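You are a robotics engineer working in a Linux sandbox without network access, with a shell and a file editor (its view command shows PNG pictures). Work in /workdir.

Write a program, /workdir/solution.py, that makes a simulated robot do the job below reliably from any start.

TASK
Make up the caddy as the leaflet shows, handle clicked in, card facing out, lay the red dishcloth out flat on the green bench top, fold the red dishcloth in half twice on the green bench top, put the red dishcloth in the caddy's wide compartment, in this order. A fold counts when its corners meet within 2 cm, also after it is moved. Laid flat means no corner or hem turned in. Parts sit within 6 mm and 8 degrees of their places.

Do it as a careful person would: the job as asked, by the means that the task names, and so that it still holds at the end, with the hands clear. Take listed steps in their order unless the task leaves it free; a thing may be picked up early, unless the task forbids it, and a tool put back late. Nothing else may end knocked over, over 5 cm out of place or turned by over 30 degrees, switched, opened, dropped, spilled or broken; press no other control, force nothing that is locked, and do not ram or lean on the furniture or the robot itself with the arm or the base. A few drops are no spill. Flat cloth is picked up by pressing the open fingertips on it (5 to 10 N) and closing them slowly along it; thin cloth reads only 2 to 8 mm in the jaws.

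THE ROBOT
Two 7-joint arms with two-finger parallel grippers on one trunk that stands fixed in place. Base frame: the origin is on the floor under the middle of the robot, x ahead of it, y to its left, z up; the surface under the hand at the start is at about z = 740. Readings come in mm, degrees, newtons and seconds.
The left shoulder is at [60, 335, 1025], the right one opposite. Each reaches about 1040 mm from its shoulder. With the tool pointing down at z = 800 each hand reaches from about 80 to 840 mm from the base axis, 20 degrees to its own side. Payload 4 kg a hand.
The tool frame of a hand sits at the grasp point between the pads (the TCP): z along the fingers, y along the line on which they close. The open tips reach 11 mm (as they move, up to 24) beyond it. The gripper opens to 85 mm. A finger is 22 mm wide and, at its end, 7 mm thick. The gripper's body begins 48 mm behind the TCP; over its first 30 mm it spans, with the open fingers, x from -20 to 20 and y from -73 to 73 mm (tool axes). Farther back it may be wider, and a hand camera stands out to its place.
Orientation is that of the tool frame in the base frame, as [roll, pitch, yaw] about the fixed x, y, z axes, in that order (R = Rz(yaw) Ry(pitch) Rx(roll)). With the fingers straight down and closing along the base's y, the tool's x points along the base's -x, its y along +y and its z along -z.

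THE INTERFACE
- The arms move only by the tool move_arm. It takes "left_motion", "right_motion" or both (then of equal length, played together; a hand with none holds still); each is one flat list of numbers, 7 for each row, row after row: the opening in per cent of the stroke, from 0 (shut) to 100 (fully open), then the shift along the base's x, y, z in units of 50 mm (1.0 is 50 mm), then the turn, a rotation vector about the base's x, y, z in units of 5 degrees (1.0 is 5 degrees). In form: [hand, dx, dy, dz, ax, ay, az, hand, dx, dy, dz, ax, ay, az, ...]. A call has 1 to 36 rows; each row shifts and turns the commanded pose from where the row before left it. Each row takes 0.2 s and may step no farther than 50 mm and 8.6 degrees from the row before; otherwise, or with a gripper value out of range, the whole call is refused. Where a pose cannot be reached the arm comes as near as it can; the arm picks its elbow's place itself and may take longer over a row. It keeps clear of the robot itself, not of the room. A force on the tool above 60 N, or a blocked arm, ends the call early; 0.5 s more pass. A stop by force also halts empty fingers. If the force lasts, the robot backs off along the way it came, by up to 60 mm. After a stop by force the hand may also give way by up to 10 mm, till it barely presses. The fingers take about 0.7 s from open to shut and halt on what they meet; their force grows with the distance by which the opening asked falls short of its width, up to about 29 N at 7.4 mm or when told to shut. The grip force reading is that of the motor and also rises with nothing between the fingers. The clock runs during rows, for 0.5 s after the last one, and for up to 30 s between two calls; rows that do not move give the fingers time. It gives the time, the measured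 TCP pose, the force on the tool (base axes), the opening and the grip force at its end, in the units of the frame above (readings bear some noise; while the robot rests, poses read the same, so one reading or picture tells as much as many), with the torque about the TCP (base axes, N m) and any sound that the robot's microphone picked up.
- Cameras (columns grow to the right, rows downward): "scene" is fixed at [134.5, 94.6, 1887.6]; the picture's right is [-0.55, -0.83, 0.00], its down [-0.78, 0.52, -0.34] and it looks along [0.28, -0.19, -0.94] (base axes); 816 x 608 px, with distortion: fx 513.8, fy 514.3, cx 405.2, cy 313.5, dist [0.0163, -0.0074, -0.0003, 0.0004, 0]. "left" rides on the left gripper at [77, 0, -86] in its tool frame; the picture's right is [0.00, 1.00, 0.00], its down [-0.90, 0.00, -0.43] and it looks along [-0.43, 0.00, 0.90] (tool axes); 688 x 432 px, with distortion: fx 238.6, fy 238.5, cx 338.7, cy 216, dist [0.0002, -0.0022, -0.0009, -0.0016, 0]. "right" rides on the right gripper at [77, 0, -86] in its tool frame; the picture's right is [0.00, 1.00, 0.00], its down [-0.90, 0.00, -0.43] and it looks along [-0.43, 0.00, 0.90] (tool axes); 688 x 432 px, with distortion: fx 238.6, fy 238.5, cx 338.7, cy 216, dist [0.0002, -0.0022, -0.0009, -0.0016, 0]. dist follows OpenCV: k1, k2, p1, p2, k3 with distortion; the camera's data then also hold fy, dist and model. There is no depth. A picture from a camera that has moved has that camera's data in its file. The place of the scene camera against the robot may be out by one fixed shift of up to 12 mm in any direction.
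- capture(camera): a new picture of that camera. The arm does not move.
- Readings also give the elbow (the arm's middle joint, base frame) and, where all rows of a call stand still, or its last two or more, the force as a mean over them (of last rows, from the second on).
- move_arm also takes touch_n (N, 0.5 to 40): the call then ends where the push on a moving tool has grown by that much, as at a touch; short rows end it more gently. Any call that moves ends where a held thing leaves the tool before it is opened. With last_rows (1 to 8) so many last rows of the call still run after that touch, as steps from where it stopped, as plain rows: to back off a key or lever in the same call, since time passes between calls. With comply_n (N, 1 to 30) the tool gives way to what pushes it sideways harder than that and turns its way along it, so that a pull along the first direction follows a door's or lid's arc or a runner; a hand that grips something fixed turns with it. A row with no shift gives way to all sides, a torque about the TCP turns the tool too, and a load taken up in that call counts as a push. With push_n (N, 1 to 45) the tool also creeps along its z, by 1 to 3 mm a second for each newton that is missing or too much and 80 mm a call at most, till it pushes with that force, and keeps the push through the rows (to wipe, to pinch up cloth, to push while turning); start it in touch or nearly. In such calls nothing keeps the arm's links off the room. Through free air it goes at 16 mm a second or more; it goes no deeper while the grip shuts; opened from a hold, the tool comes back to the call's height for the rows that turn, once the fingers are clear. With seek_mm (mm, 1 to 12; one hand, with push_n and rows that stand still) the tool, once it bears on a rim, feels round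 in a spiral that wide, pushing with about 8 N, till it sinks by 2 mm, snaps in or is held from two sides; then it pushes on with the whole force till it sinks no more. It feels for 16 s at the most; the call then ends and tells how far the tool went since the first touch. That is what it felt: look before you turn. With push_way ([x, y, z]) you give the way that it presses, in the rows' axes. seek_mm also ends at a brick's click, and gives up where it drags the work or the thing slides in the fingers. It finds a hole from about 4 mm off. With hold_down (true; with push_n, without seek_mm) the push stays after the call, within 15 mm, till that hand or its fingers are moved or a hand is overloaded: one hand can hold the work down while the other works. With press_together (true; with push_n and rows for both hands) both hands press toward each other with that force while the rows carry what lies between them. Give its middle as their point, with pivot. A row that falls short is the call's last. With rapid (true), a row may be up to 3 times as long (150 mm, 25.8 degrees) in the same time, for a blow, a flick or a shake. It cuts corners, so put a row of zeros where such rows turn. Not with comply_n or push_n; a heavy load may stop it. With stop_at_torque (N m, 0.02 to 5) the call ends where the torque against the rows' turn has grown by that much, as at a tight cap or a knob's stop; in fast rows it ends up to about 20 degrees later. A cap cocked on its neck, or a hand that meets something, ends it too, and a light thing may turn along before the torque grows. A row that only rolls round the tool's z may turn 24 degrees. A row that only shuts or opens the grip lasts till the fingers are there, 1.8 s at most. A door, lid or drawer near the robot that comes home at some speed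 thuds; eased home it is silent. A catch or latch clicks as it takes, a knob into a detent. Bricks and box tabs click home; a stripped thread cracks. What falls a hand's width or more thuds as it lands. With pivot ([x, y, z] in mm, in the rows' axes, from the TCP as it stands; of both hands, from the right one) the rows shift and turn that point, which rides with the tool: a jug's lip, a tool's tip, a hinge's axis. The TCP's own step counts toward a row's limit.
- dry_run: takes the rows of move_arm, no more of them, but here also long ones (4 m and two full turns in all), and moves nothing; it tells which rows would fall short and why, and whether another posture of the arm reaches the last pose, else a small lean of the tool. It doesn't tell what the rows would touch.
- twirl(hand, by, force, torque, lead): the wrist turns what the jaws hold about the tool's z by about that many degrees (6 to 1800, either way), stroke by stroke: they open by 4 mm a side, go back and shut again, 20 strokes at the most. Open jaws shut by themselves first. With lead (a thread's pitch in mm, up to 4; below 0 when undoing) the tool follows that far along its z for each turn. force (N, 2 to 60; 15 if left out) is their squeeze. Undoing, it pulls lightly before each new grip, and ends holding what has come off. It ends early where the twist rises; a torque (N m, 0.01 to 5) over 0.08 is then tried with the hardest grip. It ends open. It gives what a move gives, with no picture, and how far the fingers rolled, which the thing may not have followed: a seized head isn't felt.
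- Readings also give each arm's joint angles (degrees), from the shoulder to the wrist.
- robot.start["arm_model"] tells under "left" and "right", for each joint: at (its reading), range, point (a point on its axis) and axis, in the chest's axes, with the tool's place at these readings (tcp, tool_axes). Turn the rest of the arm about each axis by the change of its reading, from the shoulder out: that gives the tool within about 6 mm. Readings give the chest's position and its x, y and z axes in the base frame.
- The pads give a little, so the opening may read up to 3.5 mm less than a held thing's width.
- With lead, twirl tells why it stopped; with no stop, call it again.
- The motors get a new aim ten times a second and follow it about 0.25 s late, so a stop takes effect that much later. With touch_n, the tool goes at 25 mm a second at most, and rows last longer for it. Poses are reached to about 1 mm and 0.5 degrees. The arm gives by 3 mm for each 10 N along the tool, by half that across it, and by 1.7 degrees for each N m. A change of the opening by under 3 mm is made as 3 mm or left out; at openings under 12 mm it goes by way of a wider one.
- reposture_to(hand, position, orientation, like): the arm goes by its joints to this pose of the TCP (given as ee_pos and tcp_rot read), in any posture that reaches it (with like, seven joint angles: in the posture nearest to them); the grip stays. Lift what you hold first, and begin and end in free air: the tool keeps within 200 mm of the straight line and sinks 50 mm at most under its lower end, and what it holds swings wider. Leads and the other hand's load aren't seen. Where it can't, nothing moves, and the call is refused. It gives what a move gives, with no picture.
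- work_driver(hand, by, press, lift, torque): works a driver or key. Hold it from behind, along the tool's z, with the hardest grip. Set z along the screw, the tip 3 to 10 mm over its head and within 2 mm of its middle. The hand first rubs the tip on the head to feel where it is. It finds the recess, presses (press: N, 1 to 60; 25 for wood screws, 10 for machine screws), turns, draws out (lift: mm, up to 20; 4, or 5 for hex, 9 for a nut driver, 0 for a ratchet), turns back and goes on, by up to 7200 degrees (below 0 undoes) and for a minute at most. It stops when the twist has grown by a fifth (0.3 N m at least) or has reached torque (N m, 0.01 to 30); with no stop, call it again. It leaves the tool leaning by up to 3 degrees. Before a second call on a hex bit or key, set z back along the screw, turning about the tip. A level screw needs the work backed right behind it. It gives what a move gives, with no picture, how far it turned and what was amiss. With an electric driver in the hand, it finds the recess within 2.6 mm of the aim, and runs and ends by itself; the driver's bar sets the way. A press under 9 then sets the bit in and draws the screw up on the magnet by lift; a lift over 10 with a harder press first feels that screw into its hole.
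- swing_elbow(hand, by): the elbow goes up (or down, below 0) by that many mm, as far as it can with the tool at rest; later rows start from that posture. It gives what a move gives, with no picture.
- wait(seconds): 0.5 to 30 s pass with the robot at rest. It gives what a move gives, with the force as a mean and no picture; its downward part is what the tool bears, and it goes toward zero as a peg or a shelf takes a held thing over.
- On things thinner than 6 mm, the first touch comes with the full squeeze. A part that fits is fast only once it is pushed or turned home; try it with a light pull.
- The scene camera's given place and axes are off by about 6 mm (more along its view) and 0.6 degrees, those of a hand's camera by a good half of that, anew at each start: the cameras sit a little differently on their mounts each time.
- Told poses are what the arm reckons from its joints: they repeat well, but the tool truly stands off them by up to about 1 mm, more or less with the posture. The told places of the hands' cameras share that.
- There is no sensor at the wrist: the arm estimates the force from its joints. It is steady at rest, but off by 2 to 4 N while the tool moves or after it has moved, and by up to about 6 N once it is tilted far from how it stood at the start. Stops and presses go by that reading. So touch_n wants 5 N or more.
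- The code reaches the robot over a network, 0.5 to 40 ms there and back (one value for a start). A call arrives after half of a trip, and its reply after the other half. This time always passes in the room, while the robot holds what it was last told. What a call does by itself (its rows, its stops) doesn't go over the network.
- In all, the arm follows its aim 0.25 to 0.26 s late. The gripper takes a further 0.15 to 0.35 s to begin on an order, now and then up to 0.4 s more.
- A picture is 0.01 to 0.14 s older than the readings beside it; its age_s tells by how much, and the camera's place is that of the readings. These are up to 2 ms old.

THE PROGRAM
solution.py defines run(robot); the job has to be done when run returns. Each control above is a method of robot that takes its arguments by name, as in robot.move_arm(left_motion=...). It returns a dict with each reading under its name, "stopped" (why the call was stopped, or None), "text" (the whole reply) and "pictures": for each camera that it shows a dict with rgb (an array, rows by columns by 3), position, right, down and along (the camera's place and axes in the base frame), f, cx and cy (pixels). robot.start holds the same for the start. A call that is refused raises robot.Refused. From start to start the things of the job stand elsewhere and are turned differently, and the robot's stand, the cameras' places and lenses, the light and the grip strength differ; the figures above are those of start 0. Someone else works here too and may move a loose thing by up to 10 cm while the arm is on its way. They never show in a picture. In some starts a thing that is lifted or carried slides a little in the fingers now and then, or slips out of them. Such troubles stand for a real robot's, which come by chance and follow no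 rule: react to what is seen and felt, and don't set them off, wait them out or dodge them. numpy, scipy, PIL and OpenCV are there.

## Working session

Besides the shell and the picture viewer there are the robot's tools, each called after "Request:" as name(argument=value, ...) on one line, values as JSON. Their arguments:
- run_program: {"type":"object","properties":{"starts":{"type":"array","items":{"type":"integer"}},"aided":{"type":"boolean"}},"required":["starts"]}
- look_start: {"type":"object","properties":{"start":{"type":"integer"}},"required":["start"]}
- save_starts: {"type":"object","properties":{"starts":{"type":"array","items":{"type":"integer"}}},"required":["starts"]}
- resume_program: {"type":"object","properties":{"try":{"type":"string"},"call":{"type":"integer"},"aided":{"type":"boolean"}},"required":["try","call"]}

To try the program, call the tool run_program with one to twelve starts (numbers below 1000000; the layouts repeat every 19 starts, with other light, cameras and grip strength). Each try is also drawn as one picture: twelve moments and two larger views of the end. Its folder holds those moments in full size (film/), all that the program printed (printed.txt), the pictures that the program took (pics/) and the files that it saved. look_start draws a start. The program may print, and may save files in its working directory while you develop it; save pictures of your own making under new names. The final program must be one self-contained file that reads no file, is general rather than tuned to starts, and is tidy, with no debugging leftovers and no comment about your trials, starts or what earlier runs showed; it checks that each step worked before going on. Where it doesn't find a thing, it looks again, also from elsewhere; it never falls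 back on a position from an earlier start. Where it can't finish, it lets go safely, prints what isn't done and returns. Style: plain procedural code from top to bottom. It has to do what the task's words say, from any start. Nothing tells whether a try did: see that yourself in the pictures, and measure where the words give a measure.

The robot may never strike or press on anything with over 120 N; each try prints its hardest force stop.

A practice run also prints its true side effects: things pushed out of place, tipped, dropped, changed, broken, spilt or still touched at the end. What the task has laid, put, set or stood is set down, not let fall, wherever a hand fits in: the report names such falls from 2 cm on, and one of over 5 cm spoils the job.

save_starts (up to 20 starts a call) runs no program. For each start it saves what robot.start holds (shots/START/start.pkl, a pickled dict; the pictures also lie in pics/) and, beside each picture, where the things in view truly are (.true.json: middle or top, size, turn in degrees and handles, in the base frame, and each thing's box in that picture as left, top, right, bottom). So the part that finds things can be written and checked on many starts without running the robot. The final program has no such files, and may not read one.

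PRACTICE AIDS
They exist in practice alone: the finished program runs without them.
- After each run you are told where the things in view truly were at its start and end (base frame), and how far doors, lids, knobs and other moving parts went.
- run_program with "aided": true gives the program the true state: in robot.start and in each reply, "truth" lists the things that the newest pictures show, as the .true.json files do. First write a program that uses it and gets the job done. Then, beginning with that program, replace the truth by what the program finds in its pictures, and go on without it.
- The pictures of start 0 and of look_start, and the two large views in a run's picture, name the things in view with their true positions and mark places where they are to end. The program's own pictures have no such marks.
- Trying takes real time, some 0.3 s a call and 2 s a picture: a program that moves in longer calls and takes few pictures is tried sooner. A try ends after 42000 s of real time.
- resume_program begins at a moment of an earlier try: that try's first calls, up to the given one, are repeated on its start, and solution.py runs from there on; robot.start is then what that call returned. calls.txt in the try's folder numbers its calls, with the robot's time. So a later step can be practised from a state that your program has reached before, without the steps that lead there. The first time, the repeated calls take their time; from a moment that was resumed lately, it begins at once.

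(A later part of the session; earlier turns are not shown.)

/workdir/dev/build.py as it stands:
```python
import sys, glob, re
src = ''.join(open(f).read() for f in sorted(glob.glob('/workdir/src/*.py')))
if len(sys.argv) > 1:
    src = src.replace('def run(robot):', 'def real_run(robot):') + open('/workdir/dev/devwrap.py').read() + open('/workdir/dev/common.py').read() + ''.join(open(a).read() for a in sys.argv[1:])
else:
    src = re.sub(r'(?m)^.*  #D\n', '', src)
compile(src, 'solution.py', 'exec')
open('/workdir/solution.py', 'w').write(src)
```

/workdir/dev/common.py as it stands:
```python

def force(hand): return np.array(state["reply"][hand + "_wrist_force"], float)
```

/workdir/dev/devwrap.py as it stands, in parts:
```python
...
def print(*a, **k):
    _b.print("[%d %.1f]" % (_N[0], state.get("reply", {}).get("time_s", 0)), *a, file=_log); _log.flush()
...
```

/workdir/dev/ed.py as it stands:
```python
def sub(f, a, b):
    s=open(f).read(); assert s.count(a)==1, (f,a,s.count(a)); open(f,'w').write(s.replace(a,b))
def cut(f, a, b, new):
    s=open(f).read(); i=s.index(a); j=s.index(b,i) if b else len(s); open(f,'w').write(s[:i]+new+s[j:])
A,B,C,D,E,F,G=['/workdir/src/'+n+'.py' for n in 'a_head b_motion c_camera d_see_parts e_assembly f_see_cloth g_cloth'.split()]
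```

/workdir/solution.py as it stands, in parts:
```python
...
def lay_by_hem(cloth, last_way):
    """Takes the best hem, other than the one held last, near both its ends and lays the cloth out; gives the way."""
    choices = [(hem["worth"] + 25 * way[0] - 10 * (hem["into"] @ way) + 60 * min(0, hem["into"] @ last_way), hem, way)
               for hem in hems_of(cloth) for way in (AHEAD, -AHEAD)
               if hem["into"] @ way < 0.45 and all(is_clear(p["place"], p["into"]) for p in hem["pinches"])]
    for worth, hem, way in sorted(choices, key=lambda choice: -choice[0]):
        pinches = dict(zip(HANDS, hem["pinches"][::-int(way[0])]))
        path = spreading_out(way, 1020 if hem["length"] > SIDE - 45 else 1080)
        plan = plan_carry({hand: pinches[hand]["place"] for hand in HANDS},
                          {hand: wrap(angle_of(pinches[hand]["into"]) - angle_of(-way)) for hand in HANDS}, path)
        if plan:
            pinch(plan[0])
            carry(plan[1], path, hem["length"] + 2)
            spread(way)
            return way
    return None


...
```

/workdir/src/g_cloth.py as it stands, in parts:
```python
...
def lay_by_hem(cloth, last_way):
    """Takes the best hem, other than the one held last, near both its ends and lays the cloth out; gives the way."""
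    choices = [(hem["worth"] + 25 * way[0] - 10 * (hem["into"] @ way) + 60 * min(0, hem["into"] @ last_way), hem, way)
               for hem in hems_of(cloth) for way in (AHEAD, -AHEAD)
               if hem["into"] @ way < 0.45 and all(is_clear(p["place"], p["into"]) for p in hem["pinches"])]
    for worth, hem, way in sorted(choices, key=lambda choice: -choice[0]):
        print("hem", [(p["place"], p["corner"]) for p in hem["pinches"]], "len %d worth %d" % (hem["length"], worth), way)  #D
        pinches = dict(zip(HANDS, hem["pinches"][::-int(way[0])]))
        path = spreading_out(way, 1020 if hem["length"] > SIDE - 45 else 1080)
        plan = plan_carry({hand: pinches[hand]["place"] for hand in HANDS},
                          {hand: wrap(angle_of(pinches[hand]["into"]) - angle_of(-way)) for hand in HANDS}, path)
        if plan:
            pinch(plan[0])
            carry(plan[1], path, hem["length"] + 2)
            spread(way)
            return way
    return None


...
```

```bash
cd /workdir; cat src/e_assembly.py
```

```text
# ---------------------------------------------------------------- moving the caddy

def survey(hand, name, foot, near, turn):
    """Finds a large thing from high above its side of the bench; gives its place and the picture."""
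    for shift in ((0, 0), (50, 0), (-40, 80), (0, -100)):
        picture = look(hand, [*(near[:2] + shift), BENCH_Z], 1080, 180)
        place = spot(picture, name, foot, near, 220, turn)
        if place is not None:
            return place, picture
    raise Trouble(f"the {name} is not to be seen")


def slide_caddy(path, hold):
    """Slides the caddy over the bench top with the right hand along a path; gives the place where the hand left it."""
    point, z, wide = hold
    steps = [p for a, b in zip(path, path[1:]) for p in np.linspace(a, b, 2 + int(abs(b[2] - a[2]) / 10))]
    turn = min(range(-810, 811, 180),
               key=lambda t: max(abs(p[2] + t - easy_yaw("right", on(p, point))) for p in steps))
    poses = [pose(on(p, point), z + 2, p[2] + turn) for p in steps]
    set_opening("right", min(85, wide + 25))
    go_to("right", shifted(poses[0], dz=42), 950)
    move("right", shifted(poses[0], dz=-2), touch_n=10)
    grip("right", 0)
    print("caddy grip", width("right"), here("right") - poses[0])  #D
    if abs(width("right") - wide) < 4:
        with suppress(Setback):
            move("right", *poses, speed=120, turn=30)
        move("right", shifted(here("right"), dz=-2))
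    held = here("right")[[0, 1, 3]] - [0, 0, turn]
    grip("right", min(85, wide + 25))
    move("right", shifted(here("right"), dz=50))
    travel("right", at_height(here("right"), 950))
    return np.append(on(held, np.negative(point)), held[2])


def bring_caddy(goal, hold, turn_at=None):
    """Brings the caddy to a place, turning it clear of the cloth and with its pocket away from the robot."""
    for _ in range(5):
        caddy = state["caddy"] = locate("right", "caddy", BENCH_Z, state["caddy"])
        caddy[2] = wrap(caddy[2] + 90) - 90
        if apart(goal, caddy) < 15 and abs(goal[2] - caddy[2]) < 4:
            return
        turning = turn_at is not None and abs(goal[2] - caddy[2]) > 10
        detour = [np.append(turn_at, caddy[2]), np.append(turn_at, goal[2])] if turning else []
        state["caddy"] = slide_caddy([caddy, *detour, goal], hold)
    raise Trouble("the caddy could not be moved")


def heap_edge(picture):
    """How far to the right the cloth reaches."""
    cloth = see_cloth(picture, [state["front"] + 230, 30])
    if cloth is None:
        raise Trouble("the dishcloth is not to be seen")
    print("heap", cloth["outline"].min(0), cloth["outline"].max(0))  #D
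    state["cloth"] = cloth["middle"]
    return cloth["outline"][:, 1].min()


def set_caddy_beside_cloth(edge, yaw, hold):
    """Stands the caddy at a yaw just clear of the cloth, where the left arm reaches it; gives the cloth's edge."""
    front = state["front"]
    for _ in range(3):
        turn_at = [front + 155, min(state["caddy"][1] - 40, edge - 215)]
        bring_caddy(np.array([front + 150, edge - 180, yaw]), hold, turn_at)
        edge = heap_edge(look("right", [front + 220, edge - 130, BENCH_Z], 1080, 180))
        if edge - state["caddy"][1] > 160:
            rest("right")
            return edge
    raise Trouble("the dishcloth does not come clear of the caddy")


# ---------------------------------------------------------------- making up the caddy

def hold_pose(name, place, foot, lean):
    """The left hand's pose when it holds a part that stands at a place."""
    part = PARTS[name]
    axes, origin = frame_of(place, foot)
    tips = origin + axes @ part["tips"]
    yaw = nearest_yaw("left", tips, place[2] + part["turn"], 360, easy_yaw("left", tips))
    p = pose(tips, tips[2], yaw, -lean * heading(yaw) - np.degrees(axes[:2, 2]))
    p[:3] -= TIP * tool_axes(p)[:, 2]
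    return p


def look_at_seat(name):
    """Finds anew what takes a part: the insert for the round things, the caddy for the rest."""
    base = "insert" if name in HOLES else "caddy"
    state[base] = locate("left", base, CADDY_Z if name in HOLES else BENCH_Z, state[base])


def home_of(name):
    """A part's place in the caddy and the height of its foot."""
    base, home = state["insert" if name in HOLES else "caddy"], PARTS[name]["home"]
    return np.append(on(base, home), base[2]), CADDY_Z + home[2]


def lean_for(name, place):
    """The lean of the grip that suits the arm both where the part stands and over its place in the caddy."""
    def strain(lean):
        near = stretch_of("left", hold_pose(name, place, TRAY_Z, lean))
        far = stretch_of("left", shifted(hold_pose(name, *home_of(name), lean), dz=60))
        return abs(lean - PARTS[name]["lean"]) + 5 * max(0, 252 - near) + max(0, far - 688)
    return min(range(-30, 36), key=strain)


def carry_height(name):
    return CLEAR_Z + PARTS[name]["tips"][2] + TIP


def let_go_of(name):
    grip("left", PARTS[name]["width"] + 14)
    move("left", shifted(here("left"), dz=35), speed=80)
    travel("left", at_height(here("left"), 940))


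def pick_up(name, p):
    """Grips a part and lifts it clear; tells whether it is in the jaws."""
    wide = PARTS[name]["width"]
    set_opening("left", min(85, wide + 22))
    go_to("left", shifted(p, dz=35))
    move("left", p, touch_n=8)
    grip("left", 0)
    print("grip", name, width("left"), here("left") - p)  #D
    if abs(width("left") - wide) > 4 or width("left") < 0.3 or here("left")[2] > p[2] + 6:
        grip("left", min(85, wide + 22))
        travel("left", at_height(here("left"), 940))
        return False
    state["holds"]["left"] = wide / 3
    move("left", shifted(p, dz=35), speed=60)
    travel("left", at_height(p, carry_height(name)))
    return True


def carry_to_seat(name, lean):
    """Carries a held part over its seat, keeping well in from the bench's edge; gives the pose in which it sits."""
    start, end = here("left"), at_height(hold_pose(name, *home_of(name), lean), carry_height(name))
    stations = [start + share * (end - start) for share in (0.2, 0.8)]
    travel("left", *[shifted(p, max(0, state["front"] + 130 - p[0]) * AHEAD) for p in stations], end)
    if not caddy_unmoved():
        state["caddy"] = locate("left", "caddy", BENCH_Z, state["caddy"])
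        if name in HOLES:
            look_at_seat(name)
    return hold_pose(name, *home_of(name), lean)


def lower_into_seat(name, p):
    """Lowers a held part into its seat, feeling round for it where it meets the rim; tells whether it went in."""
    depth = PARTS[name]["depth"]
    go_to("left", shifted(p, dz=depth + 25), carry_height(name))
    if name in HOLES:
        shifts = [d * heading(p[3] + angle) for d, angle in ((0, 0), (2, 0), (2, 180), (2, 90), (2, 270), (4, 0), (4, 180))]
    else:
        way = heading(p[3] + (0 if name in ("insert", "pad") else 90))
        shifts = [d * way for d in ((0, 2) if name == "insert" else (0, 1.5, -1.5, 3, -3))]
    for shift in shifts:
        aim = shifted(p, shift)
        move("left", shifted(aim, dz=depth + 12), speed=60)
        move("left", shifted(aim, dz=-3), speed=15, touch_n=6)
        print("seat", name, here("left") - p, force("left"), TRUE(name))  #D
        if here("left")[2] < p[2] + depth - 12:
            return name != "insert" or here("left")[2] < p[2] + 8
        move("left", at_height(here("left"), p[2] + depth + 12), speed=60)
    return False


def click_in():
    """Pushes the handle down, harder each time, until its catches are heard to take."""
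    for _ in range(4):
        if not state["clicked"]:
            move("left", shifted(here("left"), dz=-10), speed=10, touch_n=12)
            print("push", here("left"), force("left"), state["clicked"])  #D
    return state["clicked"]


def set_back(name, p):
    go_to("left", shifted(p, dz=45), carry_height(name))
    move("left", shifted(p, dz=-2), speed=20, touch_n=6)
    let_go_of(name)


def fell_into_seat(name, lean):
    """Whether a part that has left the fingers was already so deep in its seat that it can only have gone home."""
    offset = here("left") - hold_pose(name, *home_of(name), lean)
    return name != "handle" and np.linalg.norm(offset[:2]) < 6 and offset[2] < PARTS[name]["depth"] - 10


def stand_pad_up(near):
    """Takes the pad, fallen on its side near a place, back to the tray and stands it up there; gives where it stands."""
    stand = np.append(on(state["tray"], (-50, 0)), 0)
    for _ in range(5):
        lying = spot(look("left", [*near[:2], BENCH_Z], 1080, 180), "fallen pad", BENCH_Z + 3, near, 280, 90)
        if lying is None:
            break
        lying[2] = wrap(lying[2], 180)
        on_tray = apart(lying, stand) < 30 and abs(lying[2]) < 20
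        lying = locate("left", "fallen pad", TRAY_Z if on_tray else BENCH_Z, lying)
        if on_tray:
            way = heading(lying[2] + 90)
            source = pose(lying[:2] - 23 * way, TRAY_Z + 26, lying[2] + 270, 45 * way)
            goal = pose(stand[:2] + 15 * LEFTWARD, TRAY_Z + 48, 270, -45 * LEFTWARD)
        else:
            source = within_reach("left", pose(lying, BENCH_Z + 27, nearest_yaw("left", lying, lying[2] + 90)))
            goal = pose(stand, TRAY_Z + 27, nearest_yaw("left", stand, 90))
        state["taken"] = "pad", goal
        with suppress(Slipped):
            if pick_up("pad", source):
                set_back("pad", goal)
                if on_tray:
                    break
        near = np.append(here("left")[:2], 0)
    return stand


def find_part(name, near, missed):
    """Finds a part where it stands; a pad that is not seen standing, or that the grip has missed, is stood up first."""
    if name == "pad":
        if not missed:
            with suppress(Trouble):
                return locate("left", name, TRAY_Z, near)
        near = stand_pad_up(near)
    return locate("left", name, TRAY_Z, near)


def install(name):
    """Takes a part from the tray to its place; one that slips, lies propped or will not go in is set down and gripped anew."""
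    print("=====", name)  #D
    x, y, turn = PARTS[name]["tray"]
    place = stand = np.append(on(state["tray"], (x, y)), state["tray"][2] + turn)
    missed = False
    for _ in range(8):
        look_at_seat(name)
        place = find_part(name, place, missed)
        propped, missed = len(place) > 3, False
        stand = stand if propped else place
        lean = lean_for(name, stand)
        source = hold_pose(name, place, TRAY_Z, lean)
        state.update(clicked=False, taken=(name, hold_pose(name, stand, TRAY_Z, lean)))
        try:
            missed = not pick_up(name, source)
            if missed:
                continue
            if propped or not lower_into_seat(name, carry_to_seat(name, lean)) or (name == "handle" and not click_in()):
                set_back(*state["taken"])
                place = stand
                continue
        except Slipped:
            print("SLIPPED", here("left"), TRUE(name))  #D
            if not fell_into_seat(name, lean):
                place = place[:3] + (here("left") - source)[[0, 1, 3]]
                grip("left", PARTS[name]["width"] + 14)
                continue
        let_go_of(name)
        print("home", name, "lean", lean, TRUE(name))  #D
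        if name != "insert":
            return
        home, foot = home_of(name)
        place = state["insert"] = locate("left", name, foot, home)
        if apart(place, home) < 6 and len(place) == 3:
            return
    raise Trouble(f"the {name} does not go into its place")


def survey_bench():
    """Finds the tray, the caddy, the bench's edges and the cloth; gives how far to the right the cloth reaches."""
    for hand in HANDS:
        ready_arm(hand)
    state["tray"], _ = survey("left", "insert", TRAY_Z, np.array([470.0, 380.0, 0.0]), 40)
    caddy, picture = survey("right", "caddy", BENCH_Z, np.array([480.0, -230.0, 0.0]), 180)
    state["caddy"] = calibrate("right", caddy)
    picture = remounted(picture, state["mount"]["right"])
    state["front"], state["right end"] = bench_corner(picture)
    print("bench", state["front"], state["right end"])  #D
    return heap_edge(picture)


def park_caddy():
    """Stands the caddy at the right end of the bench and notes the room that is then free for the cloth."""
    rest("left")
    bring_caddy(np.array([state["front"] + 165, max(state["right end"] + 130, -460), 0]), BY_POCKET)
    state["tray edge"] = on(state["tray"], [(95, -110), (-195, -110)])[:, 1].min()
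    state["middle"] = np.array([state["front"] + 180, (state["tray edge"] + state["caddy"][1] + 135) / 2])


def make_up_caddy():
    edge = set_caddy_beside_cloth(survey_bench(), -90, BY_CHANNEL)
    state["caddy"] = calibrate("left", state["caddy"])
    for name in PARTS:
        if name == "pad":
            rest("left")
            set_caddy_beside_cloth(edge, 0, BY_POCKET)
        install(name)
    park_caddy()
```

```bash
cd /workdir; python dev/build.py; python - <<'EOF'
import ast,re,builtins
s=open('/workdir/solution.py').read(); t=ast.parse(s)
names=[n.name for n in t.body if isinstance(n,(ast.FunctionDef,ast.ClassDef))]+[x.id for n in t.body if isinstance(n,ast.Assign) for tg in n.targets for x in ast.walk(tg) if isinstance(x,ast.Name)]
for n in names:
    if len(re.findall(r'\b'+n+r'\b',s))<2: print('unused',n)
defined=set(names)|set(dir(builtins))|{a.asname or a.name for n in ast.walk(t) if isinstance(n,(ast.Import,ast.ImportFrom)) for a in n.names}
for f in t.body:
    if isinstance(f,ast.FunctionDef):
        loc={n.id for n in ast.walk(f) if isinstance(n,ast.Name) and isinstance(n.ctx,ast.Store)}|{a.arg for n in ast.walk(f) if isinstance(n,ast.arguments) for a in n.args+n.kwonlyargs+[x for x in (n.vararg,n.kwarg) if x]}|{n.name for n in ast.walk(f) if isinstance(n,(ast.FunctionDef,ast.ExceptHandler))}
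        used={n.id for n in ast.walk(f) if isinstance(n,ast.Name) and isinstance(n.ctx,ast.Load)}
        if used-loc-defined: print(f.name,'undefined',used-loc-defined)
        if loc-used-{f.name,'_',None}: print(f.name,'unused local',loc-used-{f.name,'_',None})
print(len(s.splitlines()),'lines', s.count('#D'), max(map(len,s.splitlines())))
EOF
sed -n '/^def lay_out_flat/,/^def plan_fold/p;/^def fold_and_stow_cloth/,$p' solution.py; cp solution.py final_079.py; rm -f final_079a.py; cp -r src src_079
```

```text
lay_by_hem unused local {'worth'}
1677 lines 0 143
def lay_out_flat():
    """Works on the cloth until it is seen to lie flat; gives that view. A narrow pinch takes one layer of several."""
    way, best, stale = np.zeros(2), 0.0, 0
    while True:
        cloth = view_cloth()
        if lies_flat(cloth):
            return cloth
        if state["rounds"] == ROUNDS:
            raise Trouble("the dishcloth does not come to lie flat")
        state["rounds"] += 1
        share = cloth["area"] / SIDE ** 2
        best, stale = (share, 0) if share > best + 0.03 else (best, stale + 1)
        try:
            if is_pack(cloth) and stale % 3 < 2 and is_clear(*place_on_top(cloth)):
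                way = AHEAD
                open_out(cloth, *place_on_top(cloth), opening=34)
            elif stale > 2 and share > 0.85:
                way, best = AHEAD, 0.0
                turn_over(cloth)
            else:
                way = None if stale > 2 else lay_by_hem(cloth, way)
                if way is None:
                    way, best = AHEAD, 0.0 if stale > 2 else best
                    places = clear_places(cloth)
                    open_out(cloth, *places[stale % len(places)])
            state["cloth"] = np.array([state["middle"][0] + 10, lane()])
        except Setback as setback:
            print(f"Setting the dishcloth down, as {setback}.")
            way = np.zeros(2)
            put_cloth_down()


# ---------------------------------------------------------------- folding and stowing

def check_folded(cloth, breadth, leeway):
    """Makes sure that the cloth is a rectangle of half its length and this breadth, with no layer jutting out."""
    size = rectangle_of(cloth, AHEAD)[2]
    gap = max(jut_of(cloth) - 2, size[0] - SIDE / 2 - 3, size[1] - breadth - 7)
    if gap > leeway or cloth["area"] < 0.43 * SIDE * breadth:
        raise Setback(f"its corners do not meet: it measures {size[0]:.0f} by {size[1]:.0f} mm and a layer juts {gap:.0f} mm")
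    return cloth


def plan_fold(line, insets, path):
def fold_and_stow_cloth():
    """Lays the cloth out, folds it twice and stows it; where a step goes wrong, begins anew with laying it out.

    A fold has to look the neater, the more attempts and rounds of laying out are left for doing it again.
    """
    stowing = False
    for attempt in range(ATTEMPTS):
        try:
            if stowing:
                clear_caddy()
            stowing = False
            state["step"] = 1
            cloth = lay_out_flat()
            state["step"] = 2
            spent = max(attempt / (ATTEMPTS - 1), state["rounds"] / ROUNDS)
            cloth = fold_second(fold_first(cloth), 10 + 5 * spent ** 2)
            state["step"], stowing = 3, True
            return stow(cloth)
        except Setback as setback:
            print(f"Beginning anew with the dishcloth, as {setback}.")
            put_cloth_down()
    raise Trouble("the dishcloth does not stay folded")


# ---------------------------------------------------------------- the job

def let_go_safely():
    """Sets down whatever is held and takes the hands clear, as far as the arms allow."""
    try:
        if state["step"] == 0 and "left" in state["holds"]:
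            set_back(*state["taken"])
        put_cloth_down()
    except (Trouble, state["robot"].Refused):
        grip(HANDS, 85)


def run(robot):
    state.clear()
    state.update(robot=robot, step=0, rounds=0, holds={}, mount={hand: np.zeros(6) for hand in HANDS},
                 opening={hand: 85.0 for hand in HANDS})
    note(robot.start)
    try:
        make_up_caddy()
        fold_and_stow_cloth()
        print("Done: the caddy is made up and the folded dishcloth lies in its wide compartment.")
    except (Trouble, robot.Refused) as trouble:
        let_go_safely()
        print(f"Stopped, as {trouble}. Not done: {'; '.join(STEPS[state['step']:])}.")
```

```bash
cd /workdir; python - <<'EOF'
import sys; sys.path.insert(0,'/workdir/dev')
from ed import *
sub(G,'for worth, hem, way in sorted(choices','for _, hem, way in sorted(choices')
sub(G,'"len %d worth %d" % (hem["length"], worth)','"len %d worth %d" % (hem["length"], _)')
EOF
python dev/build.py; cp solution.py final_079.py; cp src/*.py src_079/; grep -c "#D" solution.py; python -c "import solution"
```

```text
0
```

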